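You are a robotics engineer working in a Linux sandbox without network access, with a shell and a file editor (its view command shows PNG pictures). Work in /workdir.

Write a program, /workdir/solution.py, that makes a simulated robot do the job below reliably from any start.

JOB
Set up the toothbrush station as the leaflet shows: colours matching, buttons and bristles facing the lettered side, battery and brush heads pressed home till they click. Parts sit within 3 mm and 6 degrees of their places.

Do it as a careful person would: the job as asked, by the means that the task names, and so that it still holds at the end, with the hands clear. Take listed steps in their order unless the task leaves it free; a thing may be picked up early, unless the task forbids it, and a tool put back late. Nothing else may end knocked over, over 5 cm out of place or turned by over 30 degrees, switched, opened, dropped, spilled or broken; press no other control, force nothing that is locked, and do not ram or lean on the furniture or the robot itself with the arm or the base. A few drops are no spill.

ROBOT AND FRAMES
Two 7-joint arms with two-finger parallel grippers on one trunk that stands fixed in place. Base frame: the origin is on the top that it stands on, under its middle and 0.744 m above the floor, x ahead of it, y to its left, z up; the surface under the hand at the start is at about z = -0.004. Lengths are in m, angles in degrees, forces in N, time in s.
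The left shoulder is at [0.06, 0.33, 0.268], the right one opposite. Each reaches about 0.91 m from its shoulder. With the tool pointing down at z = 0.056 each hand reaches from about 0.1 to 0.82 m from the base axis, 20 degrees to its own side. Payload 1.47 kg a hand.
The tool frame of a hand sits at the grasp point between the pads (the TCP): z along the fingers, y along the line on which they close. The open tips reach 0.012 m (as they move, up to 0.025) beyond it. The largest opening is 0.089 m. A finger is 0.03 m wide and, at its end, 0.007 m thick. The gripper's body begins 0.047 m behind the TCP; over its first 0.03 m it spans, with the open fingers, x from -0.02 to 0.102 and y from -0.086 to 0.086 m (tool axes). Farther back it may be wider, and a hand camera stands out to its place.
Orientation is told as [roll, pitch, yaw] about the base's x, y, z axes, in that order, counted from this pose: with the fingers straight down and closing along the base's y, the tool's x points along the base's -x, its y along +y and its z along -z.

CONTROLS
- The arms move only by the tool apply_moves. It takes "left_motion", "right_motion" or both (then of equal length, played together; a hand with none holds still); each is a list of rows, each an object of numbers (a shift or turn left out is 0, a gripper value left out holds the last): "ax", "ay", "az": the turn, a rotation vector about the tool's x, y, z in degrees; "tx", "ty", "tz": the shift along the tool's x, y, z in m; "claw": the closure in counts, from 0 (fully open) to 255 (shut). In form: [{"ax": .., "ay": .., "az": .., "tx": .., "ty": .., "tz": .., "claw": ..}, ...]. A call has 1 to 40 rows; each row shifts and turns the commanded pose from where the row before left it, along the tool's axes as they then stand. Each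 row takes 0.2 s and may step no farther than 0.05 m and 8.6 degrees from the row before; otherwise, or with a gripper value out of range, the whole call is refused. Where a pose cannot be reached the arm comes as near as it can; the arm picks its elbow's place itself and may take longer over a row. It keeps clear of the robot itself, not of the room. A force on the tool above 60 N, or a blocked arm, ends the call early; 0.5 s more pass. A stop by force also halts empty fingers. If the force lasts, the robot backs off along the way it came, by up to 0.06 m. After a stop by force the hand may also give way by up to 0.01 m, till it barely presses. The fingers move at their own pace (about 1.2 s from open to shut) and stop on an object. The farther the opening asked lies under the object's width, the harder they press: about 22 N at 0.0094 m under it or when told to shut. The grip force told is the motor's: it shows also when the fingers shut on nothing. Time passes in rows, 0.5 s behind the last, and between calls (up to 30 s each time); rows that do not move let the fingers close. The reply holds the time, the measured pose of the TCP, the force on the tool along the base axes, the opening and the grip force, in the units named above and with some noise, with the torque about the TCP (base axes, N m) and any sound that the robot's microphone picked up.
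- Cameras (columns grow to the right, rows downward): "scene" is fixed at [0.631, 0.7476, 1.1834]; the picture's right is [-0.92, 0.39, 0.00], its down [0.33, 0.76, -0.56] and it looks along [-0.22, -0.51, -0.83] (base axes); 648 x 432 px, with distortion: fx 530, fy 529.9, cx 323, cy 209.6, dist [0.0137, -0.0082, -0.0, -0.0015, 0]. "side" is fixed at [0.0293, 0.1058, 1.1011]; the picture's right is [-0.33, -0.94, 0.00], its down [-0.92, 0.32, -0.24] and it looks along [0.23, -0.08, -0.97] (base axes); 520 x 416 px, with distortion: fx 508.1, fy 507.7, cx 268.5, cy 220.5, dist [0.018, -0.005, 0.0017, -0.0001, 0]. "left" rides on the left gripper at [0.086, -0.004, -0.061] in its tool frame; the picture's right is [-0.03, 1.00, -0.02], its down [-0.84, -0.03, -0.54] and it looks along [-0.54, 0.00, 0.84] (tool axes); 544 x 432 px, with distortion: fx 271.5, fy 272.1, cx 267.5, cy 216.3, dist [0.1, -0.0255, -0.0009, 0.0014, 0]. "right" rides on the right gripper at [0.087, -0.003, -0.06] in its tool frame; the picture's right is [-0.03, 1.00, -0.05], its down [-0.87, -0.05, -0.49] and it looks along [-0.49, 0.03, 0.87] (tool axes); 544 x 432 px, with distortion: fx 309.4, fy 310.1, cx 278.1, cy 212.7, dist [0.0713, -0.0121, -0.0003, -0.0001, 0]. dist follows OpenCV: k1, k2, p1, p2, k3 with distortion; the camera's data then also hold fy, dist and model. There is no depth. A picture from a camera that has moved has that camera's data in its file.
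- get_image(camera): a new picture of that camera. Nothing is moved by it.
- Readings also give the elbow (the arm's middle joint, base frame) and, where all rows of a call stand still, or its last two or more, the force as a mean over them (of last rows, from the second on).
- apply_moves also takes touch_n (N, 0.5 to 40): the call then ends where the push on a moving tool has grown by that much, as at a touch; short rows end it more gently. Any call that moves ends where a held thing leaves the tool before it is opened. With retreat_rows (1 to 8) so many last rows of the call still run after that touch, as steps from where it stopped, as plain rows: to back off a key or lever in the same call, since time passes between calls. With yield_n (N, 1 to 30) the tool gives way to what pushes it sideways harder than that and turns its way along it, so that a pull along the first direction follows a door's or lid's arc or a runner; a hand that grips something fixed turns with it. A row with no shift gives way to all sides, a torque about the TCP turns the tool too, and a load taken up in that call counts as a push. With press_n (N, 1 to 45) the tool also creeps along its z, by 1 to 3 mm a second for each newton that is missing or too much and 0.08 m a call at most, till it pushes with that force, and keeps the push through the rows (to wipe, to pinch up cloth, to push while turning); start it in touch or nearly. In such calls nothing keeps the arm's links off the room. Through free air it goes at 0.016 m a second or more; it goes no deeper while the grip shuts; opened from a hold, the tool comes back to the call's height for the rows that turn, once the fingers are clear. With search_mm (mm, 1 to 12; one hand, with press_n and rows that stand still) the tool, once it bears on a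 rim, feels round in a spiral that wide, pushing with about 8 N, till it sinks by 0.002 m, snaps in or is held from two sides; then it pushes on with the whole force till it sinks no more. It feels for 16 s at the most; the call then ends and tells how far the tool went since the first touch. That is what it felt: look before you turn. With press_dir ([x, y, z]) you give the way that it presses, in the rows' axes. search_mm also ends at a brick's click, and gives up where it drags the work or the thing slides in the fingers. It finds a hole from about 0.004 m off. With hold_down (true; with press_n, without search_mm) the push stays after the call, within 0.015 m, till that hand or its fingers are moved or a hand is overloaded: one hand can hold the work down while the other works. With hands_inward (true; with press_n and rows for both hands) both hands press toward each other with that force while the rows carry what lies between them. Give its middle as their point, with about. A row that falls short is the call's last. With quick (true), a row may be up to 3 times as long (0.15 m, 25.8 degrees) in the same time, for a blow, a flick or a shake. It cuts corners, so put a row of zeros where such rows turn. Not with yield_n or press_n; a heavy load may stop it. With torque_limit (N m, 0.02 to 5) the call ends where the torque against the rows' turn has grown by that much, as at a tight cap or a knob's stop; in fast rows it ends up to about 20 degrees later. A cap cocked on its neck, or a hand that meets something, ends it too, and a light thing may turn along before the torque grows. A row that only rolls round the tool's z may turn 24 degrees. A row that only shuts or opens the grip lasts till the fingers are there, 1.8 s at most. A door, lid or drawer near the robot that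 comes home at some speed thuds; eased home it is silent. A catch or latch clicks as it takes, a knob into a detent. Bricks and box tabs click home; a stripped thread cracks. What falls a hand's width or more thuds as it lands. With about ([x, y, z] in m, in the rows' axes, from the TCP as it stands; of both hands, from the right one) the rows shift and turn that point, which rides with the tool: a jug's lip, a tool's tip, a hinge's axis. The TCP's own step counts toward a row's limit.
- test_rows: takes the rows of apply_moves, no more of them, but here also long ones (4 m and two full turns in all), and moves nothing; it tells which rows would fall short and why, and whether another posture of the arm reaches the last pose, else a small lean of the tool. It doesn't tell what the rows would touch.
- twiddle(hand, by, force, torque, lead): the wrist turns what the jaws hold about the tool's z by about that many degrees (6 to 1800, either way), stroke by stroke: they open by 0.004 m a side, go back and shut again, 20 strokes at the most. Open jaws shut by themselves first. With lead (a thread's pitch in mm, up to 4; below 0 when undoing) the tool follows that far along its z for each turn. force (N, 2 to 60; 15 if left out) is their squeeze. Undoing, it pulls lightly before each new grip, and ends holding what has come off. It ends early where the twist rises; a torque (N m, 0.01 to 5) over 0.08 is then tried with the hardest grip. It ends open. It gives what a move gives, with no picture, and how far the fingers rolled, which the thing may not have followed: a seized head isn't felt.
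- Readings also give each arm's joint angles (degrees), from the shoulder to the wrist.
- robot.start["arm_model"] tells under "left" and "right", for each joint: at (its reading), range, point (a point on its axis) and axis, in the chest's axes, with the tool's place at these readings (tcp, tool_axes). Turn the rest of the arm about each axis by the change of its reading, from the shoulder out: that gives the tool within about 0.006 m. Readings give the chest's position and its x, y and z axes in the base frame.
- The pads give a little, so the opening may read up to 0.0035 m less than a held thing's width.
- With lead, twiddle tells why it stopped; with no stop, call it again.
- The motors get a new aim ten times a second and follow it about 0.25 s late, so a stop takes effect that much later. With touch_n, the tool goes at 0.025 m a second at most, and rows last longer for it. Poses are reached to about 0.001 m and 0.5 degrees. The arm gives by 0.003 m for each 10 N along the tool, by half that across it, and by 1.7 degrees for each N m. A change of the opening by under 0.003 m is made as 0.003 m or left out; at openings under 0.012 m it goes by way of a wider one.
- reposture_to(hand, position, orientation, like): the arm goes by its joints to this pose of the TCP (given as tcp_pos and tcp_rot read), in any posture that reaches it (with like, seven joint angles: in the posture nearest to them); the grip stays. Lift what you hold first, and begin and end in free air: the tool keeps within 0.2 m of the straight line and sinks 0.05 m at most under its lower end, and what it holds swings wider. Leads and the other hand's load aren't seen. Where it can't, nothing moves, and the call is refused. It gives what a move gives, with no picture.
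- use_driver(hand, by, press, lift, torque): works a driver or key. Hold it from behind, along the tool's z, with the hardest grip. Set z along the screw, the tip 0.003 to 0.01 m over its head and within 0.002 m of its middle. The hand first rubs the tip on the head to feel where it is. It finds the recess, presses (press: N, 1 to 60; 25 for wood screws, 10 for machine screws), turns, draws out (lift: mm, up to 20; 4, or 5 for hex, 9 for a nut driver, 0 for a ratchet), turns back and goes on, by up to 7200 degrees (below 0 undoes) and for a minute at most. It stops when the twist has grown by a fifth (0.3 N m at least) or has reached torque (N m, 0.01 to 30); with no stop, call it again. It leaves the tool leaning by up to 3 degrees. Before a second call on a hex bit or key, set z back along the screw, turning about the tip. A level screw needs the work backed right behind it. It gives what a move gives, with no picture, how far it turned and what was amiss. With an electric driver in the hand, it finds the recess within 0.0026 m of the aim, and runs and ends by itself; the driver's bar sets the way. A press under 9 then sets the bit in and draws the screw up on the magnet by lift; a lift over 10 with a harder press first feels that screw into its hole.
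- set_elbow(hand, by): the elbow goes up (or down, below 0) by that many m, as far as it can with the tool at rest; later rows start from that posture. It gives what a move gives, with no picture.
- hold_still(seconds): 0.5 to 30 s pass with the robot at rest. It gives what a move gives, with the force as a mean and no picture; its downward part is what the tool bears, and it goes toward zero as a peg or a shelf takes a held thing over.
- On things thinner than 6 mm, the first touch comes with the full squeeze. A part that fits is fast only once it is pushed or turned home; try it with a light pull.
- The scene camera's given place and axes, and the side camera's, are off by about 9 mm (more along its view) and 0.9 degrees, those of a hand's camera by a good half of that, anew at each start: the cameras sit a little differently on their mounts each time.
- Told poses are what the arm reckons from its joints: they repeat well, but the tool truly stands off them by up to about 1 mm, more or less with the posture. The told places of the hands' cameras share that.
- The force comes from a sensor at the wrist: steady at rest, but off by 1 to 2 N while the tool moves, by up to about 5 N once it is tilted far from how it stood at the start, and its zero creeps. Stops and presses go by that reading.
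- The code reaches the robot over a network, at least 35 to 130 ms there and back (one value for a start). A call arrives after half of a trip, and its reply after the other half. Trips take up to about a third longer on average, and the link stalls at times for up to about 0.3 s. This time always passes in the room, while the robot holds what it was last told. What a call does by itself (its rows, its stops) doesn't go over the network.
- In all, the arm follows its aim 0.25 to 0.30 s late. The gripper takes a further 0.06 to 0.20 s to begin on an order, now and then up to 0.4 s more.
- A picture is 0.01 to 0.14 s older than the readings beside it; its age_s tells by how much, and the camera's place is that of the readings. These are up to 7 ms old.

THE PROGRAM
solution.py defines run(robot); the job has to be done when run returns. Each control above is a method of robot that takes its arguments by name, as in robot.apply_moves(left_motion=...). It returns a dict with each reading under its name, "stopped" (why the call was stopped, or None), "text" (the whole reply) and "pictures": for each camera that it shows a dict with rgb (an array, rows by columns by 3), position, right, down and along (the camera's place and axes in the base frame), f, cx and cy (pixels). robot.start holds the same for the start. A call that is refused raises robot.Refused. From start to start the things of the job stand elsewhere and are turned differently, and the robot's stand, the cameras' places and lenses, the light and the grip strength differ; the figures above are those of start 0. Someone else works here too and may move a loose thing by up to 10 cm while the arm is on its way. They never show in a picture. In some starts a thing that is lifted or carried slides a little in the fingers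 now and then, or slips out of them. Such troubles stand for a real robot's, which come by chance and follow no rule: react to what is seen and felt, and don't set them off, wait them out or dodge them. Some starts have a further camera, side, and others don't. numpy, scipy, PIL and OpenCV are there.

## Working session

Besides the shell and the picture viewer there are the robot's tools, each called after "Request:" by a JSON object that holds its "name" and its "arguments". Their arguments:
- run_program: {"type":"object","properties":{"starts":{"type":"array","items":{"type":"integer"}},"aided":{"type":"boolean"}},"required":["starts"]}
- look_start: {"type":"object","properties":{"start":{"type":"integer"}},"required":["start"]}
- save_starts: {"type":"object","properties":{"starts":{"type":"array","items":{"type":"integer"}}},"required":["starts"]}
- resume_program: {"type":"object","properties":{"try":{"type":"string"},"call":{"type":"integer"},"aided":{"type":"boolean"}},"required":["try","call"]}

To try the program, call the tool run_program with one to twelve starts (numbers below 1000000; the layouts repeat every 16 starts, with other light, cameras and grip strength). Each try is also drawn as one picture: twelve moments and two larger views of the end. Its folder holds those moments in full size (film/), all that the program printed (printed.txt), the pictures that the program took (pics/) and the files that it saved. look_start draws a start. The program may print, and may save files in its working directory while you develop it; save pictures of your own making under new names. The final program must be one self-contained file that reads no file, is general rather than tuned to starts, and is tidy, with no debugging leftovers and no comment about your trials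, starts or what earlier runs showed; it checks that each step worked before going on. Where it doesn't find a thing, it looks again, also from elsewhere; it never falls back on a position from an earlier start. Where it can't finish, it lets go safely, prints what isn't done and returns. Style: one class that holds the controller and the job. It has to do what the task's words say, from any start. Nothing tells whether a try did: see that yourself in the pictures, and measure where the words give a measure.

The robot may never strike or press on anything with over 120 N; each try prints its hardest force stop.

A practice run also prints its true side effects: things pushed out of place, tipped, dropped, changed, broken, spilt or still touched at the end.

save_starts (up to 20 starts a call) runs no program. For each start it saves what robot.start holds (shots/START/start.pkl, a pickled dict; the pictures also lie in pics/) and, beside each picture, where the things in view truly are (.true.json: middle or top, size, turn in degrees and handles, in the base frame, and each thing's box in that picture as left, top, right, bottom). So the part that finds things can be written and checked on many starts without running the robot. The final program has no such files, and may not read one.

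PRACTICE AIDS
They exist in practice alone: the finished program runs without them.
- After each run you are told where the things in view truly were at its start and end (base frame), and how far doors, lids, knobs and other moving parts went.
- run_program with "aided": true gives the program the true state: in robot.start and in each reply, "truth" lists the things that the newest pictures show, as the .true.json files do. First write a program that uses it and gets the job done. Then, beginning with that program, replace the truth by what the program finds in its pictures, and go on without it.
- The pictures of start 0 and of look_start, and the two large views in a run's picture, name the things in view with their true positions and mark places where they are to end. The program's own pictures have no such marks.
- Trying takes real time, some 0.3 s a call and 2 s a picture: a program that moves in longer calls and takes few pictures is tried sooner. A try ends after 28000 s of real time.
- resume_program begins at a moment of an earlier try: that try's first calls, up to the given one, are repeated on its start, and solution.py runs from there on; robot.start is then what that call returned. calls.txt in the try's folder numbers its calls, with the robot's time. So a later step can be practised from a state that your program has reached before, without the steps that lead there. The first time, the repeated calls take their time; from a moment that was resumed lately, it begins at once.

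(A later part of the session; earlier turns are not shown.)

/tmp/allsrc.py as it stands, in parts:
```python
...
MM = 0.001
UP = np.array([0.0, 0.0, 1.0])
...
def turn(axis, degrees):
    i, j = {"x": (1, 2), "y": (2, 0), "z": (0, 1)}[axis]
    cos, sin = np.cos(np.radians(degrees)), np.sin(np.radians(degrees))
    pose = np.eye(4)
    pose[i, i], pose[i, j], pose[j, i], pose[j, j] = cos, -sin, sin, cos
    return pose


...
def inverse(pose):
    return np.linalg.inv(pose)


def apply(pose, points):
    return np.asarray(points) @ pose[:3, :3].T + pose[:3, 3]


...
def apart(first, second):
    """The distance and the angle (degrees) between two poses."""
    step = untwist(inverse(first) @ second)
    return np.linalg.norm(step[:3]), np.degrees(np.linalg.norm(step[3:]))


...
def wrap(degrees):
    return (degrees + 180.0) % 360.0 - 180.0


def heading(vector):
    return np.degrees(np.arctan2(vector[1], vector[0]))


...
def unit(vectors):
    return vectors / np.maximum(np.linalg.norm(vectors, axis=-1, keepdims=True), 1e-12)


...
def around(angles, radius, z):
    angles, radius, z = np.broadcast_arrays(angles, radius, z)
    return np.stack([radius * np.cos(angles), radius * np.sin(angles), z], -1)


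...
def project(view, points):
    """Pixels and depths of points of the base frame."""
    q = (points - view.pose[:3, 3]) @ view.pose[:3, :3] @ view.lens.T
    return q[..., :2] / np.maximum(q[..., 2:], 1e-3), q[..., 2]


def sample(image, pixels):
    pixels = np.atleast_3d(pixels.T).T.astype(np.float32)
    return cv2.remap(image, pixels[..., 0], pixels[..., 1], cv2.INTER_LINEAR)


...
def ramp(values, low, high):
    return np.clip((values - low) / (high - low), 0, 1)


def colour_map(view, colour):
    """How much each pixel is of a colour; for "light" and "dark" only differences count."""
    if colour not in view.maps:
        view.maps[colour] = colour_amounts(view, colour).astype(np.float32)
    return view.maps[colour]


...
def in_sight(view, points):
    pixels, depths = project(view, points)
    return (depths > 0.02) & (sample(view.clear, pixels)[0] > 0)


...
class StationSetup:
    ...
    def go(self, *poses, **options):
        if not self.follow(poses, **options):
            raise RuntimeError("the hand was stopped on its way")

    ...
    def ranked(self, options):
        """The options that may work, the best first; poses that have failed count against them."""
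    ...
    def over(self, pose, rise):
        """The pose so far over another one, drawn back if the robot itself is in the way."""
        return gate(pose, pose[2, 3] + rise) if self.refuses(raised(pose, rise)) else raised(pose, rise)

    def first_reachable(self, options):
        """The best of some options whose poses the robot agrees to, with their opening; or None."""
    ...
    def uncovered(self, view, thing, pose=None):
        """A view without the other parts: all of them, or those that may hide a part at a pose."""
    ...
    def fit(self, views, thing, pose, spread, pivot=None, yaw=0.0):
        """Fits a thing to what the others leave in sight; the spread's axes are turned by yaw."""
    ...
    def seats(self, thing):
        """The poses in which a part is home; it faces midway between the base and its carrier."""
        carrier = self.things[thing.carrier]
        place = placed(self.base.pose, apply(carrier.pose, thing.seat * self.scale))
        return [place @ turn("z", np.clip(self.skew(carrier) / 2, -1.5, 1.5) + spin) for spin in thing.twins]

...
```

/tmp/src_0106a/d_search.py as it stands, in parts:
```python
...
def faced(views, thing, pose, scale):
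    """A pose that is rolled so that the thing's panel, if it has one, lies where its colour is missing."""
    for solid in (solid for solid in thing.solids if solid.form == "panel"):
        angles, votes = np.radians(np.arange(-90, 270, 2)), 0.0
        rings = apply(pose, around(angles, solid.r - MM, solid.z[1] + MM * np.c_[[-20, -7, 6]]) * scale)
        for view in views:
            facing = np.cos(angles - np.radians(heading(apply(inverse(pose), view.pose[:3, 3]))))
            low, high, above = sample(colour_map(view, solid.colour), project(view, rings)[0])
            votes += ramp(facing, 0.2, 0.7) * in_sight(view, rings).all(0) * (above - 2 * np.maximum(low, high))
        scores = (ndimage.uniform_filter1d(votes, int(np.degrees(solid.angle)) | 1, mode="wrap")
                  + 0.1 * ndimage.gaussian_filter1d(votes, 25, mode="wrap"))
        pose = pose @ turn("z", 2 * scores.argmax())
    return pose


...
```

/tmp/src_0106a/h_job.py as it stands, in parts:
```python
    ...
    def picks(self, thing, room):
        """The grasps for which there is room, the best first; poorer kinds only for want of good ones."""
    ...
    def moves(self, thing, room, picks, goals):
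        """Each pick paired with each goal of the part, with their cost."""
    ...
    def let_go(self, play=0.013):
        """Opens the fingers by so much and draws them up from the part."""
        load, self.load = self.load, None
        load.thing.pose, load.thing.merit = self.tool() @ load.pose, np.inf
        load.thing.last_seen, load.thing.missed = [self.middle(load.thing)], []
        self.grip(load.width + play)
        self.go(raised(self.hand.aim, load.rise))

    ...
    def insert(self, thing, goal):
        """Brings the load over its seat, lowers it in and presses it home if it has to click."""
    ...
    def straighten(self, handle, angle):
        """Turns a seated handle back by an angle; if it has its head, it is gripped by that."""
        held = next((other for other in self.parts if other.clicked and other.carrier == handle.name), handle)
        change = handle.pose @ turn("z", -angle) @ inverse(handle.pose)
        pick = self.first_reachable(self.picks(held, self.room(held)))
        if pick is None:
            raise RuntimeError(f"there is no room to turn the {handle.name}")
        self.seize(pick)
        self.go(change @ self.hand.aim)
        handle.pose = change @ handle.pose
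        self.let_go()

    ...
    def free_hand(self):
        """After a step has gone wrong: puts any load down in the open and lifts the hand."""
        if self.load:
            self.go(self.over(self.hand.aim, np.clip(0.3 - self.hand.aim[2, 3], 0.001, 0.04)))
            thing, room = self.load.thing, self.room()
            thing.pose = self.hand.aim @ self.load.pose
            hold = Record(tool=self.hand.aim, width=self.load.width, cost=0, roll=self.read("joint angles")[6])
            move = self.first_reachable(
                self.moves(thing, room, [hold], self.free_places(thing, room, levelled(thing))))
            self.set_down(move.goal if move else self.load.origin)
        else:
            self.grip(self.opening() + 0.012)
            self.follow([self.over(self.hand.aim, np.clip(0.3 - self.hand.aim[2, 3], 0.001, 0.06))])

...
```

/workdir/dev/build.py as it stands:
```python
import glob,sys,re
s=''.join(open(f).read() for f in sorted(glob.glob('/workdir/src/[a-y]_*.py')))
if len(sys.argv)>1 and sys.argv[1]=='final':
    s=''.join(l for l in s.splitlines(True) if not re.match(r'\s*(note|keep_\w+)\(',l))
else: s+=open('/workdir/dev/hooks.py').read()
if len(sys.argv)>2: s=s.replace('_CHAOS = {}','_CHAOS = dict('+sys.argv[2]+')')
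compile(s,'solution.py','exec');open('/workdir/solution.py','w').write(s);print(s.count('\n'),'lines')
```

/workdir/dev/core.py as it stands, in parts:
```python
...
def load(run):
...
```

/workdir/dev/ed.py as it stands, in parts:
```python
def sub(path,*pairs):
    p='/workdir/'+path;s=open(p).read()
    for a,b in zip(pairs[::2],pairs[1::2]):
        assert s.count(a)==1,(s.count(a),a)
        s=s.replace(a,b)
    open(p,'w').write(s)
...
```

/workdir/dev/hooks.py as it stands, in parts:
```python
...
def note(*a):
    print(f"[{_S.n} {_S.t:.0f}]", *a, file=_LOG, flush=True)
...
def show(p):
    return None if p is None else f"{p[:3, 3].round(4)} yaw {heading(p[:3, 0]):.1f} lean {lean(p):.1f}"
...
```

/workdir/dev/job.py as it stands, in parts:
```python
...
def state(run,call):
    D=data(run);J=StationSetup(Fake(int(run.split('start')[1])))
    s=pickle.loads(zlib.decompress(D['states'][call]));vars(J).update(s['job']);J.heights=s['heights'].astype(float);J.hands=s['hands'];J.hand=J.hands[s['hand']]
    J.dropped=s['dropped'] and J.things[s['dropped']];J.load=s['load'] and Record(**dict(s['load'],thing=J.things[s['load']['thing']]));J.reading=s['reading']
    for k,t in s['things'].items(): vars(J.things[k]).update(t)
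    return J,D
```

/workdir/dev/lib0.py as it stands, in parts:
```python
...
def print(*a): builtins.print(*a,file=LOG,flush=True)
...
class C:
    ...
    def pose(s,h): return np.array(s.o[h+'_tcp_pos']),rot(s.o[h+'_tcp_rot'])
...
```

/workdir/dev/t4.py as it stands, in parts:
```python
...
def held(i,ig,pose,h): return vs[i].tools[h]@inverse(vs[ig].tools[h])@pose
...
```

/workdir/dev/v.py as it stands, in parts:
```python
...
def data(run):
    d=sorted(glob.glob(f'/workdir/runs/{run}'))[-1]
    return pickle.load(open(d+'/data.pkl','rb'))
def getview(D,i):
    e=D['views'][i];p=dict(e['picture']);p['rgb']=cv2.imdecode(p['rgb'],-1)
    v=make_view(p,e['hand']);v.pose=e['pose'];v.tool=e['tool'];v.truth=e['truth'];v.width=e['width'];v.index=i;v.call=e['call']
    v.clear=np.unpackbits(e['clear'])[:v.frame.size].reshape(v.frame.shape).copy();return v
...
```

View /workdir/viz/v.png

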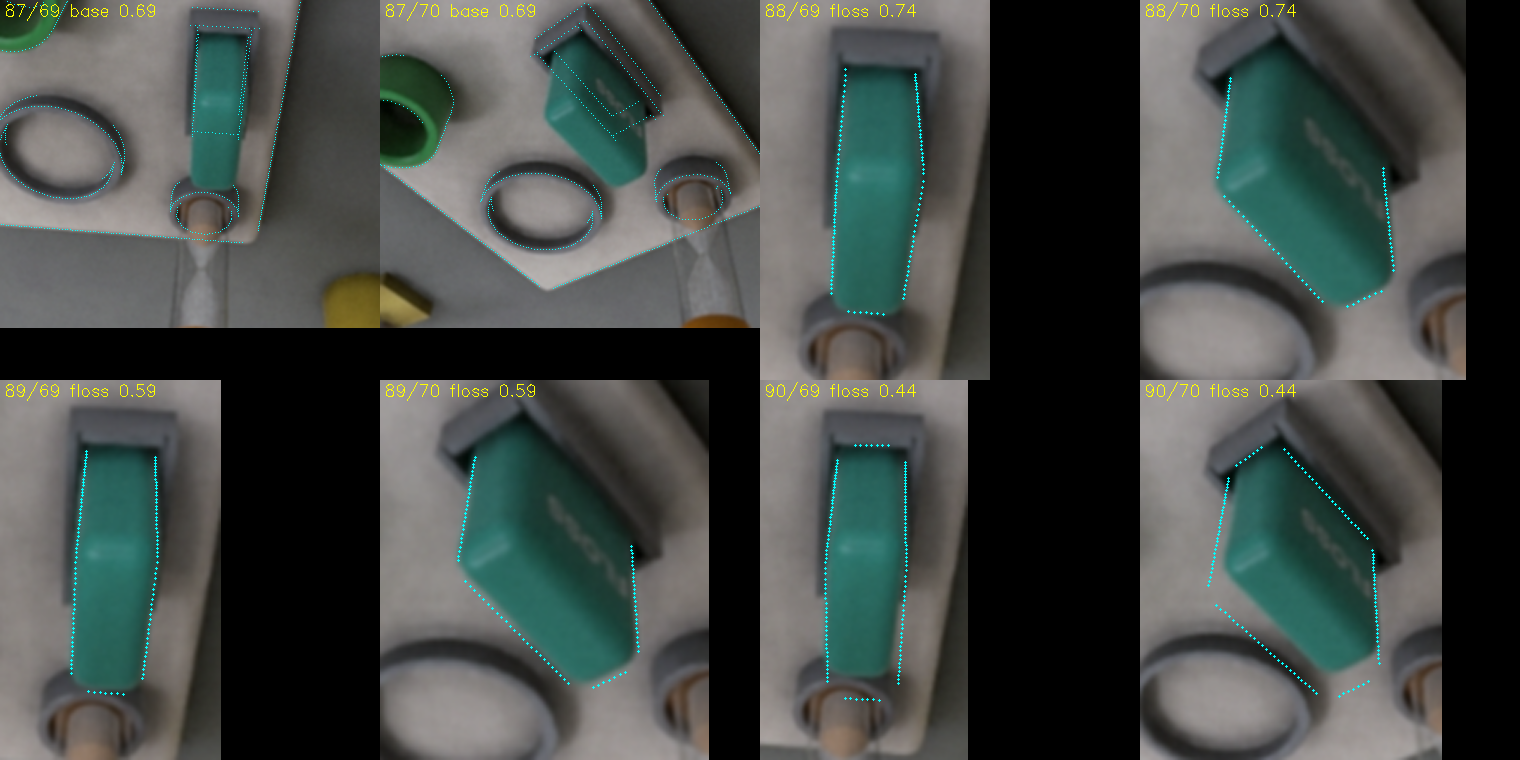

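```bash
cd /workdir && python dev/v.py 041_110:126; grep -h "CHECK .* handle [0-9]" runs/03[0-9]_*/log.txt runs/041_*/log.txt | awk '{a=$NF; if (a<0) a=-a; if (a>12) print}' | cut -c1-110 | head -20; grep -h "CHECK .* handle [0-9]" runs/03[0-9]_*/log.txt runs/041_*/log.txt | wc -l; sed -n 1,8p src/g_seeing.py; grep -n -A16 "def fit(" src/g_seeing.py | cut -d- -f2-; cat dev/job.py | head -40
```

```text
[1281 1878] CHECK pink handle 0.56 [-2.7  1.6 -0.6] 1.5 -142.0
[906 1370] CHECK pink handle 0.55 [ 1.4  1.7 -1.5] 0.6 -160.0
[601 1052] CHECK pink handle 0.56 [ 0.3  1.1 -0.9] 0.3 -160.0
[610 1062] CHECK pink handle 0.54 [-0.6  1.6 -0.8] 0.7 -160.0
[791 1294] CHECK pink handle 0.1 [ 1.2  0.2 -0.8] 0.8 168.0
[799 1302] CHECK pink handle 0.11 [ 0.9  0.2 -0.6] 1.9 167.8
266
    # ------------------------------------------------------------ seeing

    def viewing(self, point, far, yaw, tilt):
        """The pose of the tool whose camera sees a point from so far, tilted off the vertical."""
        pose = tool_pose((0, 0, 0), yaw, 28 - tilt)
        sight = self.hand.mount[:3, 3] + far * turn("y", -28)[:3, 2]
        return placed(pose, point - apply(pose, sight))

70:    def fit(self, views, thing, pose, spread, pivot=None, yaw=0.0):
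        """Fits a thing to what the others leave in sight; the spread's axes are turned by yaw."""
        frame, solids = turn("z", yaw), thing.solids + self.company(thing, pose)
        turned = [altered(self.uncovered(view, thing, pose), pose=inverse(frame) @ view.pose)
                  for view in views]
        pivot = thing.skin.mean(0) * self.scale if pivot is None else pivot
        fit = fit_pose(turned, solids, inverse(frame) @ pose, self.scale, spread, pivot)
        keep_fit(self, views, thing, solids, pose, frame @ fit.pose, fit)
        return altered(fit, pose=frame @ fit.pose)

    def overview(self):
        """Views of the whole table."""
        views, offset = [], 0.04 * self.variation
        for name in sorted(SIDES, key=lambda name: name != self.hand.name):
            self.use(name)
            side = SIDES[name]
            for x, y in ((0.24, 0.47), (0.5, 0.45), (0.5, 0.16), (0.21, 0.16)):
from t17 import *
import core
core.note=lambda *a:print(*a);core.show=lambda p:None if p is None else f"{p[:3, 3].round(4)} yaw {heading(p[:3, 0]):.1f} lean {lean(p):.1f}"
core.keep_fit=core.keep_map=core.keep_view=lambda *a:None
class Fake:
    Refused=KeyError
    def __init__(s,n): s.start=pickle.load(open(f'/workdir/shots/{n%16}/start.pkl','rb'))
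    def test_rows(s,**k): return dict(text='ok')
def job(run,k=0):
    D=data(run);m=D['maps'][k];J=StationSetup(Fake(int(run.split('start')[1])))
    J.heights=m['heights'].astype(float);J.level=m['level'];J.scale=m['scale']
    for n,p in m['poses'].items(): J.things[n].pose=p
    for n,c in m['corrections'].items(): J.hands[n].correction=c
    for n in m.get('done',[]): J.things[n].done=True
    return J,D
import zlib
def state(run,call):
    D=data(run);J=StationSetup(Fake(int(run.split('start')[1])))
    s=pickle.loads(zlib.decompress(D['states'][call]));vars(J).update(s['job']);J.heights=s['heights'].astype(float);J.hands=s['hands'];J.hand=J.hands[s['hand']]
    J.dropped=s['dropped'] and J.things[s['dropped']];J.load=s['load'] and Record(**dict(s['load'],thing=J.things[s['load']['thing']]));J.reading=s['reading']
    for k,t in s['things'].items(): vars(J.things[k]).update(t)
    return J,D
```

View /workdir/viz/v.png

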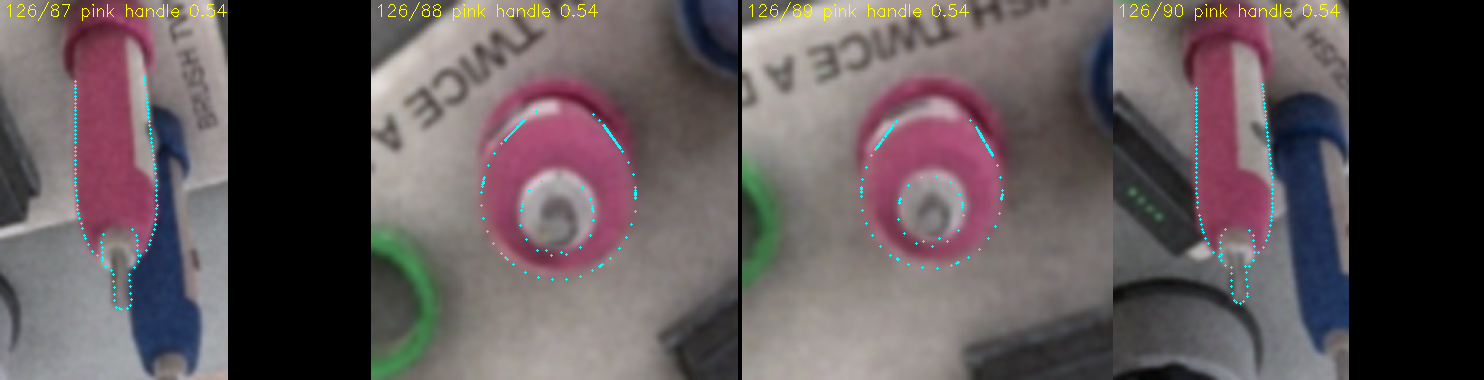

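```bash
cd /workdir && cat > dev/t89.py <<'E'
from job import *
from v import getview
import glob,os
def scores_of(views, thing, pose, scale):
    solid=[s for s in thing.solids if s.form=='panel'][0]
    angles, votes = np.radians(np.arange(-90, 270, 2)), 0.0
    rings = apply(pose, around(angles, solid.r - MM, solid.z[1] + MM * np.c_[[-20, -7, 6]]) * scale)
    out=[]
    for view in views:
        facing = np.cos(angles - np.radians(heading(apply(inverse(pose), view.pose[:3, 3]))))
        low, high, above = sample(colour_map(view, solid.colour), project(view, rings)[0])
        v=ramp(facing, 0.2, 0.7) * in_sight(view, rings).all(0) * (above - 2 * np.maximum(low, high))
        eye=apply(inverse(pose), view.pose[:3, 3])-UP*solid.z[1]
        out.append((round(np.degrees(np.arctan2(np.hypot(*eye[:2]),eye[2]))),round(heading(eye)+90),ndimage.uniform_filter1d(v, int(np.degrees(solid.angle)) | 1, mode="wrap")))
    return out
J,D=state('041_start110',557)
t=J.things['pink handle'];seat=J.seats(t)[0];t.pose=seat;t.done=True
views=[getview(D,i) for i in (87,88,89,90)]
np.set_printoptions(linewidth=200,precision=2,suppress=True)
for a,b,s in scores_of([J.uncovered(v,t,seat) for v in views],t,seat,J.scale): print(a,b,s[::10])
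for vs in (views[:2],views):
  for y in (0,-160,10,-10):
    f=J.fit(vs,t,seat@turn('z',y),(1.5,1.5,2,1,1,6));print(y,f.quality,core.show(f.pose))
E
cd dev && python t89.py; cd ..; grep -l "CHECK pink handle 0.5[56] .* -1[46][02].0" runs/03[0-9]_*/log.txt; sed -n 880,930p runs/041_start110/log.txt | grep -v travel | sed -E 's/ q \[[^]]*\]//; s/ +/ /g' | cut -c1-170 | grep -v "\. apply"
```

```text
40 75 [ 0.29  0.06 -0.17 -0.48 -0.91 -0.92 -0.71 -0.48 -0.25 -0.06  0.    0.    0.    0.    0.    0.    0.    0.13]
6 -33 [-0.85 -0.61 -0.38 -0.15 -0.01 -0.   -0.   -0.   -0.   -0.   -0.   -0.05 -0.23 -0.46 -0.7  -0.91 -1.   -0.98]
6 -14 [-0.98 -0.84 -0.61 -0.37 -0.15 -0.01  0.    0.    0.    0.    0.    0.   -0.05 -0.23 -0.46 -0.69 -0.91 -1.  ]
39 55 [ 0.57  0.39  0.09 -0.35 -0.74 -0.71 -0.48 -0.25 -0.05  0.    0.    0.    0.    0.    0.    0.01  0.12  0.35]
0 0.5868162087657387 [ 0.16 -0.15  0.01] yaw 6.3 lean 0.4
-160 0.5615231267415545 [ 0.16 -0.15  0.01] yaw -157.4 lean 0.4
10 0.6009908425140886 [ 0.16 -0.15  0.01] yaw 7.0 lean 0.4
-10 0.5592478484600799 [ 0.16 -0.15  0.01] yaw 5.5 lean 0.4
0 0.5933080826274022 [ 0.16 -0.15  0.01] yaw 8.1 lean 0.5
-160 0.5431764583840216 [ 0.16 -0.15  0.01] yaw -157.4 lean 0.6
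10 0.5950552634235164 [ 0.16 -0.15  0.01] yaw 8.5 lean 0.5
-10 0.5868639066297227 [ 0.16 -0.15  0.01] yaw 7.8 lean 0.4
runs/035_start94/log.txt
runs/039_start110/log.txt
[791 1294] fit 164 pink handle [109, 110] q 0.14 sh 2.00 d [5.3 1.2 0.6] [-0.1 1.2 0.2] [ 0.1669 -0.1532 0.0207] yaw -176.5 lean 1.2
[791 1294] fit 165 pink handle [109, 110] q 0.10 sh 2.00 d [3.4 2.3 0.3] [-0.8 2.2 0.3] [ 0.165 -0.1522 0.0357] yaw -176.4 lean 2.3
[791 1294] fit 166 pink handle [109, 110] q 0.07 sh 2.00 d [ 2.1 3.2 -1.6] [ 2.8 -3. 0.6] [ 0.1638 -0.1513 0.0148] yaw 15.8 lean 7.5
[791 1294] fit 167 pink handle [109, 110] q 0.05 sh 2.00 d [-3. 4.4 0.9] [4.6 2. 0.8] [ 0.1587 -0.1501 0.0173] yaw 15.7 lean 10.7
[791 1294] fit 168 pink handle [109, 110] q 0.05 sh 2.00 d [-7.9 -3.3 2. ] [-1.7 5.8 0.8] [ 0.1538 -0.1578 0.0185] yaw 14.8 lean 15.0
[791 1294] fit 169 pink handle [109, 110] q 0.06 sh 2.00 d [-2.7 -5.5 2.3] [-4.9 1.5 0.3] [ 0.159 -0.16 0.0187] yaw 15.3 lean 14.9
[791 1294] fit 170 pink handle [109, 110] q 0.05 sh 2.00 d [ 2.8 -3.8 1.3] [-4.5 -1.2 0.2] [ 0.1645 -0.1583 0.0177] yaw 16.1 lean 14.6
[791 1294] fit 171 pink handle [109, 110] q 0.08 sh 2.00 d [ 7.3 -2.6 3.8] [-4.5 -4. 0.3] [ 0.169 -0.1571 0.0202] yaw 16.5 lean 15.9
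[791 1294] fit 172 pink handle [109, 110] q 0.09 sh 2.00 d [7.2 2.2 2. ] [-1.7 -3.4 0.3] [ 0.1689 -0.1523 0.0184] yaw 15.7 lean 13.5
[791 1294] fit 173 pink handle [109, 110] q 0.12 sh 2.00 d [8.9 5.2 1.7] [ 0.5 -5.5 0.4] [ 0.1705 -0.1493 0.0182] yaw 14.8 lean 15.1
[791 1294] fit 174 pink handle [109, 110] q 0.11 sh 2.00 d [-4.8 0.4 1.2] [ 1.6 3.5 -0.7] [ 0.1568 -0.1541 0.0177] yaw 14.9 lean 10.4
[791 1294] fit 175 pink handle [109, 110] q 0.14 sh 2.00 d [-5.9 4. 2. ] [ 5.2 2.4 -0.5] [ 0.1557 -0.1505 0.0184] yaw 15.4 lean 15.4
[791 1294] fit 176 pink handle [109, 110] q 0.10 sh 2.00 d [-5.4 5.8 2.7] [5.3 2.5 0.1] [ 0.1563 -0.1487 0.0192] yaw 16.3 lean 15.9
[791 1294] fit 177 pink handle [109, 110] q 0.08 sh 2.00 d [0.5 0.6 1.5] [0.8 0. 0.1] [ 0.1622 -0.1539 0.0179] yaw 15.8 lean 10.4
[791 1294] fit 178 pink handle [109, 110] q 0.08 sh 2.00 d [ 0.4 3.2 -0.5] [ 2.5 -1.7 0.9] [ 0.162 -0.1513 0.0159] yaw 16.2 lean 18.5
[791 1294] fit 179 pink handle [109, 110] q 0.04 sh 2.00 d [-2. 2.5 -0.2] [ 2.4 -0.3 0.7] [ 0.1597 -0.152 0.0163] yaw 14.6 lean 18.7
[791 1294] fit 180 pink handle [109, 110] q 0.06 sh 2.00 d [ 4.2 -1.3 1.1] [-3.3 -2.8 -1.6] [ 0.1659 -0.1558 0.0175] yaw 13.3 lean 21.9
[791 1294] fit 181 pink handle [109, 110] q 0.06 sh 2.00 d [-6. 3.7 -1.9] [4.9 4. 1.5] [ 0.1557 -0.1508 0.0145] yaw 15.5 lean 15.7
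[791 1294] fit 182 pink handle [109, 110] q 0.06 sh 2.00 d [2.3 0.9 1.2] [-1. -1.2 -0.2] [ 0.1639 -0.1536 0.0177] yaw 17.0 lean 21.5
[791 1294] fit 183 pink handle [109, 110] q 0.06 sh 2.00 d [ 2.9 -4.3 0.9] [-4.7 0.1 1.6] [ 0.1645 -0.1588 0.0174] yaw 18.5 lean 22.7
[791 1294] fit 184 pink handle [109, 110] q 0.09 sh 2.00 d [2.7 1.1 1.5] [ 0.3 -3.3 -0.2] [ 0.1644 -0.1534 0.0179] yaw 15.1 lean 23.3
[791 1294] fit 185 pink handle [109, 110] q 0.08 sh 2.00 d [-2.6 -6.6 -1.6] [-3.2 2.7 0.5] [ 0.159 -0.1611 0.0149] yaw 14.7 lean 16.1
[791 1294] fit 186 pink handle [109, 110] q 0.13 sh 2.00 d [-3. -5.4 -2.5] [-4.1 2.8 0. ] [ 0.1587 -0.1598 0.0139] yaw 14.6 lean 15.0
[791 1294] fit 187 pink handle [109, 110] q 0.15 sh 2.00 d [-6.5 2.5 1.5] [ 4.2 3.3 -1.2] [ 0.1552 -0.152 0.018 ] yaw 15.5 lean 24.5
[791 1294] fit 188 pink handle [109, 110] q 0.15 sh 2.00 d [ 4.8 -8.1 -2.5] [-5.7 1. -1.5] [ 0.1665 -0.1626 0.014 ] yaw 15.7 lean 16.0
[791 1294] fit 189 pink handle [109, 110] q 0.10 sh 2.00 d [-1.6 0.2 2. ] [ 0.1 0.9 -0.1] [ 0.1601 -0.1543 0.0184] yaw 16.9 lean 20.9
[791 1294] fit 190 pink handle [109, 110] q 0.11 sh 2.00 d [-5.6 5.2 3. ] [4.9 3.5 2.9] [ 0.1561 -0.1493 0.0194] yaw 19.0 lean 33.9
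[791 1294] fit 191 pink handle [109, 110] q 0.04 sh 2.00 d [-0.6 -0.5 0. ] [0.2 1.9 0.7] [ 0.161 -0.155 0.0165] yaw 11.8 lean 31.6
[791 1294] fit 192 pink handle [109, 110] q 0.04 sh 2.00 d [ 6.6 -0.4 -1.1] [-1.3 -6.2 -3.5] [ 0.1683 -0.1549 0.0154] yaw 11.6 lean 28.8
[791 1294] fit 193 pink handle [109, 110] q 0.04 sh 2.00 d [4.8 3.1 0. ] [ 1.4 -5. -2.9] [ 0.1665 -0.1514 0.0164] yaw 15.3 lean 29.1
[791 1294] fit 194 pink handle [109, 110] q 0.08 sh 2.00 d [ 2.8 -2.6 2.6] [-3.4 -2.8 -0.4] [ 0.1645 -0.157 0.019 ] yaw 19.8 lean 34.4
[791 1294] fit 195 pink handle [109, 110] q 0.05 sh 2.00 d [ 0.1 -2.7 4.9] [-3.3 -1.9 1.2] [ 0.1618 -0.1572 0.0214] yaw 21.0 lean 33.4
[791 1294] fit 196 pink handle [109, 110] q 0.08 sh 2.00 d [-9.5 -6.2 -6.5] [-1.3 9.6 0.9] [ 0.1521 -0.1607 0.01 ] yaw 16.2 lean 20.5
[791 1294] fit 197 pink handle [109, 110] q 0.05 sh 2.00 d [ 3.8 -10.4 -1. ] [-6.9 -1.2 3.9] [ 0.1655 -0.1648 0.0154] yaw 15.6 lean 28.5
[791 1294] fit 198 pink handle [109, 110] q 0.07 sh 2.00 d [ 2.3 -5.1 -1.8] [-4.1 0.5 0.9] [ 0.1639 -0.1596 0.0147] yaw 13.0 lean 26.2
[791 1294] fit 199 pink handle [109, 110] q 0.08 sh 2.00 d [-3.8 -1. 0.1] [ 0.9 3.7 -2.2] [ 0.1579 -0.1555 0.0165] yaw 15.3 lean 31.1
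[791 1294] fit 200 pink handle [109, 110] q 0.40 sh 2.00 d [ 6.2 1.5 -1.6] [-4.1 -3.3 0.5] [ 0.1679 -0.153 0.0148] yaw 17.9 lean 24.8
[791 1294] fit 201 pink handle [109, 110] q 0.08 sh 2.00 d [-4.3 6.1 5.3] [5.5 3.7 1.8] [ 0.1573 -0.1484 0.0218] yaw 22.3 lean 36.1
[791 1294] CHECK pink handle 0.1 [ 1.2 0.2 -0.8] 0.8 168.0
[799 1302] fit 202 base [109, 110, 111, 112] q 0.72 sh 1.99 d [-0.1 0.1 -0. ] [-0. 0. 0.] [ 0.2013 -0.1187 -0.0086] yaw 15.4 lean 0.0
[799 1302] fit 203 pink handle [109, 110, 111, 112] q 0.11 sh 4.00 d [ 0.9 0.2 -0.6] [-1.2 1.5 -0.1] [ 0.1625 -0.1542 0.0118] yaw -176.8 lean 1.9
[799 1302] fit 204 pink handle [109, 110, 111, 112] q 0.13 sh 4.00 d [-4. -3.1 0.4] [ 1. -2. -0.2] [ 0.1576 -0.1575 0.0205] yaw -176.9 lean 2.3
[799 1302] fit 205 pink handle [109, 110, 111, 112] q 0.09 sh 4.00 d [3.8 2. 0.2] [-0.6 2.3 -0.2] [ 0.1653 -0.1524 0.0356] yaw -176.8 lean 2.4
[799 1302] fit 206 pink handle [109, 110, 111, 112] q 0.08 sh 4.00 d [2.2 6.8 0.6] [ 4.4 -2.4 0.8] [ 0.1638 -0.1476 0.017 ] yaw 16.0 lean 8.8
[799 1302] fit 207 pink handle [109, 110, 111, 112] q 0.05 sh 4.00 d [-2.9 6.3 0.1] [5.5 1.9 1. ] [ 0.1587 -0.1481 0.0165] yaw 15.9 lean 10.6
[799 1302] fit 208 pink handle [109, 110, 111, 112] q 0.06 sh 4.00 d [-8.9 -2.5 1.8] [-1.4 6.3 0.9] [ 0.1527 -0.1569 0.0183] yaw 14.8 lean 15.1
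[799 1302] fit 209 pink handle [109, 110, 111, 112] q 0.05 sh 4.00 d [-4.8 -2.4 0.8] [-1.6 3. 0.6] [ 0.1567 -0.1567 0.0172] yaw 15.4 lean 11.9
```

```bash
cd /workdir && sed -n 765,1100p runs/041_start110/log.txt | grep -E "truth .*handle|TROUBLE|PLAN|CHECK|GAP|search .* handle " | sed -E 's/ +/ /g' | cut -c1-130 | head -60
```

```text
[688 1135] truth pink toothbrush handle [0.26, 0.079, 0.071] -24.0 0
[692 1144] search green handle [93, 94] 1.37 [ 0.4246 0.2313 -0.0086] yaw -98.9 lean 0.0
[695 1160] PLAN green handle cost 1.4 pitch 0 spin 30 open 0.043 [ 0.2136 -0.1455 0.0124] yaw 2.9 lean 0.0
[709 1180] truth green toothbrush handle [0.213, -0.145, 0.125] 3.0 1
[709 1180] TROUBLE the seat of the green handle has moved attempt>step>move_on>insert>align
[717 1192] truth green toothbrush handle [0.16, 0.039, 0.117] 3.0 1
[727 1208] truth green toothbrush handle [0.161, 0.039, 0.071] 3.0 0
[749 1236] CHECK timer 0.79 [-0.5 0.4 0.6] 0.5 0.0
[759 1249] CHECK floss 0.74 [-0.3 0.3 -0.4] 0.8 -2.0
[768 1258] CHECK cup 0.81 [-0. -0.1 -0.5] 0.2 -0.0
[779 1273] CHECK blue handle 0.72 [1. 0.1 0.2] 0.3 1.9
[791 1294] CHECK pink handle 0.1 [ 1.2 0.2 -0.8] 0.8 168.0
[799 1302] CHECK pink handle 0.11 [ 0.9 0.2 -0.6] 1.9 167.8
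[809 1315] search pink handle [113, 114] 0.72 None
[829 1336] search pink handle [115, 116, 117, 118] 0.72 None
[849 1358] search pink handle [119, 120, 121, 122] 1.44 [ 0.2601 0.0795 -0.0086] yaw -22.5 lean 0.0
[857 1373] search pink handle [123, 124] 1.41 [ 0.2601 0.0791 -0.0086] yaw -23.8 lean 0.0
[860 1384] PLAN pink handle cost 2.6 pitch -15 spin 150 open 0.043 [ 0.1616 -0.1543 0.0124] yaw 15.3 lean 0.0
[874 1405] truth pink toothbrush handle [0.162, -0.153, 0.126] 15.0 1
[876 1412] GAP pink handle (0, 0) -0.1
[883 1420] truth pink toothbrush handle [0.162, -0.154, 0.092] 16.0 0
[887 1424] CHECK pink handle 0.66 [ 0.1 1.6 -0.5] 0.4 2.0
[899 1450] search green handle [129, 130] 1.34 [ 0.1615 0.0382 -0.0086] yaw 3.0 lean 0.0
[902 1461] PLAN green handle cost 1.7 pitch -15 spin 30 open 0.043 [ 0.2163 -0.1404 0.0124] yaw 14.4 lean 0.0
[916 1478] TROUBLE the green handle slid in the fingers attempt>step>move_on>insert>travel>advance>follow>arrived>check_grip
[924 1488] truth green toothbrush handle [0.445, -0.043, 0.083] 31.0 3
[935 1500] truth green toothbrush handle [0.445, -0.038, 0.071] 31.0 0
[939 1504] search green handle [133, 134] 1.18 [ 0.4449 -0.0379 -0.0086] yaw 31.0 lean 0.0
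[942 1516] PLAN green handle cost 1.5 pitch 15 spin -15 open 0.043 [ 0.2163 -0.1404 0.0124] yaw 14.4 lean 0.0
```

```bash
cd /workdir && cat dev/ed.py | head -20; grep -n "def ramp" -A4 src/*.py | head; grep -n "straighten" runs/041_*/log.txt | head -3 | cut -c1-120; grep -h "PLAN .* None" runs/03[5-9]_*/log.txt runs/041_*/log.txt | cut -c1-100 | head -20
```

```text
def sub(path,*pairs):
    p='/workdir/'+path;s=open(p).read()
    for a,b in zip(pairs[::2],pairs[1::2]):
        assert s.count(a)==1,(s.count(a),a)
        s=s.replace(a,b)
    open(p,'w').write(s)
def between(path,start,end,new):
    p='/workdir/'+path;s=open(p).read()
    a=s.index(start);b=s.index(end,a+1)
    open(p,'w').write(s[:a]+new+s[b:])
src/c_vision.py:50:def ramp(values, low, high):
src/c_vision.py-51-    return np.clip((values - low) / (high - low), 0, 1)
src/c_vision.py-52-
src/c_vision.py-53-
src/c_vision.py-54-def colour_map(view, colour):
runs/041_start110/log.txt:696:[621 1082] TROUBLE the hand was stopped on its way attempt>step>move_on>check>straighten>g
[780 1360] PLAN blue handle cost 0.6 pitch 0 spin 15 open 0.044 None
[408 591] PLAN blue handle cost 0.4 pitch 0 spin -15 open 0.043 None
[565 848] PLAN blue handle cost 0.6 pitch 0 spin 15 open 0.043 None
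[681 999] PLAN green handle cost 1.2 pitch 15 spin -30 open 0.043 None
[698 1170] PLAN blue handle's head cost 0.2 pitch 0 spin 0 open 0.028 None
[612 1067] PLAN pink handle cost 1.6 pitch -15 spin -45 open 0.043 None
```

```bash
cd /workdir && cat > /tmp/e.py <<'E'
import sys;sys.path.insert(0,'/workdir/dev')
from ed import *
sub('src/d_search.py','''            facing = np.cos(angles - np.radians(heading(apply(inverse(pose), view.pose[:3, 3]))))
''','''            eye = unit(apply(inverse(pose), view.pose[:3, 3]) - UP * solid.z[1])
            facing = ramp(np.cos(angles - np.radians(heading(eye))), 0.2, 0.7) * ramp(np.hypot(*eye[:2]), 0.12, 0.26)
''','votes += ramp(facing, 0.2, 0.7) * in_sight','votes += facing * in_sight')
sub('src/h_job.py','''        change = handle.pose @ turn("z", -angle) @ inverse(handle.pose)
        pick = self.first_reachable(self.picks(held, self.room(held)))
''','''        change, room = handle.pose @ turn("z", -angle) @ inverse(handle.pose), self.room(held)
        pick = self.first_reachable(self.moves(held, room, self.picks(held, room), [change @ held.pose]))
''','''        if self.load:
            self.go(self.over(self.hand.aim, np.clip(0.3''','''        if self.load and self.load.thing.done:  # it has not left its seat
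            self.upset = True
            self.let_go()
        elif self.load:
            self.go(self.over(self.hand.aim, np.clip(0.3''')
E
python /tmp/e.py && python dev/build.py && cat dev/core.py | head -20 && cat > dev/t90.py <<'E'
from job import *
from v import getview
J,D=state('041_start110',557)
t=J.things['pink handle'];seat=J.seats(t)[0];t.pose=seat;t.done=True
views=[getview(D,i) for i in (87,88,89,90)]
for vs in (views[:2],views): print(core.show(faced([J.uncovered(v,t,seat) for v in vs],t,seat,J.scale)))
room=J.room(t)
for a in (5,60,160):
    m=J.ranked(J.moves(t,room,J.picks(t,room),[t.pose@turn('z',a)]))[0];print(a,m.cost,m.pitch,m.spin,m.roll)
# all handle fits of the last run: does faced agree with the fit?
bad=n=0
for r in ('109','110','105','68','69','70'):
    D=data('041_start'+r)
    seen=set()
    for k,f in enumerate(D['fits']):
        if f['name'].endswith(' handle') and f['quality']>0.55 and len(f['views'])>1 and (f['name'],tuple(f['views'])) not in seen:
            seen.add((f['name'],tuple(f['views'])))
            p=faced([getview(D,i) for i in f['views']],J.things[f['name']],f['pose']@turn('z',100),f['scale'])
            d=apart(p,f['pose'])[1];n+=1
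            if d>15: bad+=1;print(r,k,f['name'],round(d),f['pose'][:3,3].round(3))
print(bad,n)
E
cd dev && time python t90.py
```

```text
2241 lines
import sys,glob,pickle,time
sys.path.insert(0,'/workdir/dev')
open('/tmp/allsrc.py','w').write(''.join(open(_f).read() for _f in sorted(glob.glob('/workdir/src/[a-y]_*.py'))));exec(compile(open('/tmp/allsrc.py').read(),'/tmp/allsrc.py','exec'))
from show import mosaic
from truth import truth
np.set_printoptions(precision=4,suppress=True,linewidth=200)
def load(run):
    vs=[]
    for p in pickle.load(open(f'/workdir/runs/{run}/shots.pkl','rb')):
        v=make_view(p,p['cam']);v.tag=p['tag'];v.o=o=p['o'];h=v.hand;v.truth=p['truth']
        v.tools={}
        for k in SIDES:
            T=shift(*o[k+'_tcp_pos']);T[:3,:3]=Rotation.from_euler('xyz',o[k+'_tcp_rot'],degrees=True).as_matrix()@np.diag([-1,1,-1]);v.tools[k]=T
        v.tool=v.tools[h];v.width=o[h+'_gripper_width'];vs.append(v)
    return vs
def overlay(v,items,zoom=3,box=None,gain=1.4,pad=12):
    allp=[]
    for solids,pose,scale in items:
        eye=apply(inverse(pose),v.pose[:3,3])/scale
        p=outline(solids,eye,max(0.8*MM,np.linalg.norm(eye)/v.lens[0,0]*2.0))[0]
[ 0.1559 -0.1474  0.0124] yaw 0.6 lean 0.0
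[ 0.1559 -0.1474  0.0124] yaw 2.6 lean 0.0
5 2.5967246165192384 -15 90.0 63.706692478502305
60 2.6851382133796773 -15 90.0 63.706692478502305
160 5.258979914490569 0 105.0 96.23028313014329
109 12 green handle 94 [ 0.363  0.116 -0.009]
109 19 green handle 100 [ 0.362  0.114 -0.009]
109 68 green handle 96 [ 0.362  0.116 -0.009]
109 107 blue handle 32 [0.161 0.08  0.012]
110 17 pink handle 100 [ 0.298  0.171 -0.006]
110 39 blue handle 100 [ 0.189  0.09  -0.006]
110 40 pink handle 98 [ 0.296  0.17  -0.006]
110 122 pink handle 158 [ 0.157 -0.147  0.012]
110 289 blue handle 28 [ 0.107 -0.17   0.012]
105 66 green handle 22 [ 0.241  0.208 -0.008]
68 16 green handle 100 [ 0.231  0.163 -0.008]
68 53 pink handle 100 [ 0.43   0.268 -0.008]
69 120 green handle 48 [ 0.189 -0.062  0.018]
70 2 green handle 78 [ 0.264  0.275 -0.006]
70 78 green handle 68 [ 0.264  0.275 -0.006]
70 117 blue handle 34 [0.218 0.148 0.015]
70 128 pink handle 46 [0.228 0.092 0.015]
70 138 green handle 48 [0.238 0.037 0.015]
18 106
real	0m20.869s
user	0m21.382s
sys	0m0.643s
```

```bash
cd /workdir && cat > dev/t91.py <<'E'
from job import *
from v import getview
J,D=state('041_start110',557)
def faced2(views, thing, pose, scale, w):
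    for solid in (solid for solid in thing.solids if solid.form == "panel"):
        angles, votes = np.radians(np.arange(-90, 270, 2)), 0.0
        rings = apply(pose, around(angles, solid.r - MM, solid.z[1] + MM * np.c_[[-20, -7, 6]]) * scale)
        for view in views:
            eye = unit(apply(inverse(pose), view.pose[:3, 3]) - UP * solid.z[1])
            facing = ramp(np.cos(angles - np.radians(heading(eye))), 0.2, 0.7) * w(np.hypot(*eye[:2]))
            low, high, above = sample(colour_map(view, solid.colour), project(view, rings)[0])
            votes += facing * in_sight(view, rings).all(0) * (above - 2 * np.maximum(low, high))
        scores = (ndimage.uniform_filter1d(votes, int(np.degrees(solid.angle)) | 1, mode="wrap")
                  + 0.1 * ndimage.gaussian_filter1d(votes, 25, mode="wrap"))
        pose = pose @ turn("z", 2 * scores.argmax())
    return pose
for r in ('109','110','105','68','69','70'):
    D=data('041_start'+r)
    seen=set()
    for k,f in enumerate(D['fits']):
        if f['name'].endswith(' handle') and f['quality']>0.55 and len(f['views'])>1 and (f['name'],tuple(f['views'])) not in seen:
            seen.add((f['name'],tuple(f['views'])))
            vs=[getview(D,i) for i in f['views']]
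            ds=[round(apart(faced2(vs,J.things[f['name']],f['pose']@turn('z',100),f['scale'],w),f['pose'])[1]) for w in (lambda s:1,lambda s:ramp(s,.12,.26))]
            if max(ds)>15:
                eyes=[apply(inverse(f['pose']),v.pose[:3,3])-UP*.09 for v in vs]
                print(r,k,f['name'],ds,[(round(np.degrees(np.arctan2(np.hypot(*e[:2]),e[2]))),round(wrap(heading(e)+90))) for e in eyes])
E
cd dev && python t91.py
```

```text
109 12 green handle [94, 94] [(38, 99), (77, 64)]
109 19 green handle [100, 100] [(35, 102), (61, 118)]
109 68 green handle [96, 96] [(47, -72), (23, -72)]
109 107 blue handle [32, 32] [(27, -119), (27, -178)]
110 17 pink handle [100, 100] [(53, 174), (80, 145)]
110 39 blue handle [100, 100] [(74, -164), (58, 101)]
110 40 pink handle [98, 98] [(63, 93), (76, 16)]
110 122 pink handle [2, 158] [(37, -125), (5, 122)]
110 289 blue handle [28, 28] [(42, 135), (42, 95)]
105 31 pink handle [72, 12] [(3, 26), (43, -169)]
105 66 green handle [22, 22] [(3, 157), (36, 162)]
68 16 green handle [100, 100] [(57, 148), (48, -119)]
68 53 pink handle [100, 100] [(39, 119), (60, 133)]
69 120 green handle [48, 48] [(28, 166), (28, 106)]
70 2 green handle [78, 78] [(42, -105), (17, -68)]
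70 78 green handle [68, 68] [(43, -109), (13, -76)]
70 117 blue handle [34, 34] [(27, 115), (27, 176)]
70 128 pink handle [46, 46] [(27, 162), (27, 103)]
70 138 green handle [48, 48] [(27, 162), (27, 102)]
```

```bash
cd /workdir && cp -r src /tmp/src_0106b && python dev/build.py final && cp solution.py /tmp/final_e.py && grep -c "note(\|keep_\|truth\|open(\|RAMP" solution.py; python -c "import solution" && awk 'length>120' solution.py | head -5; python -m pyflakes solution.py 2>/dev/null | head
```

```text
2145 lines
0
```

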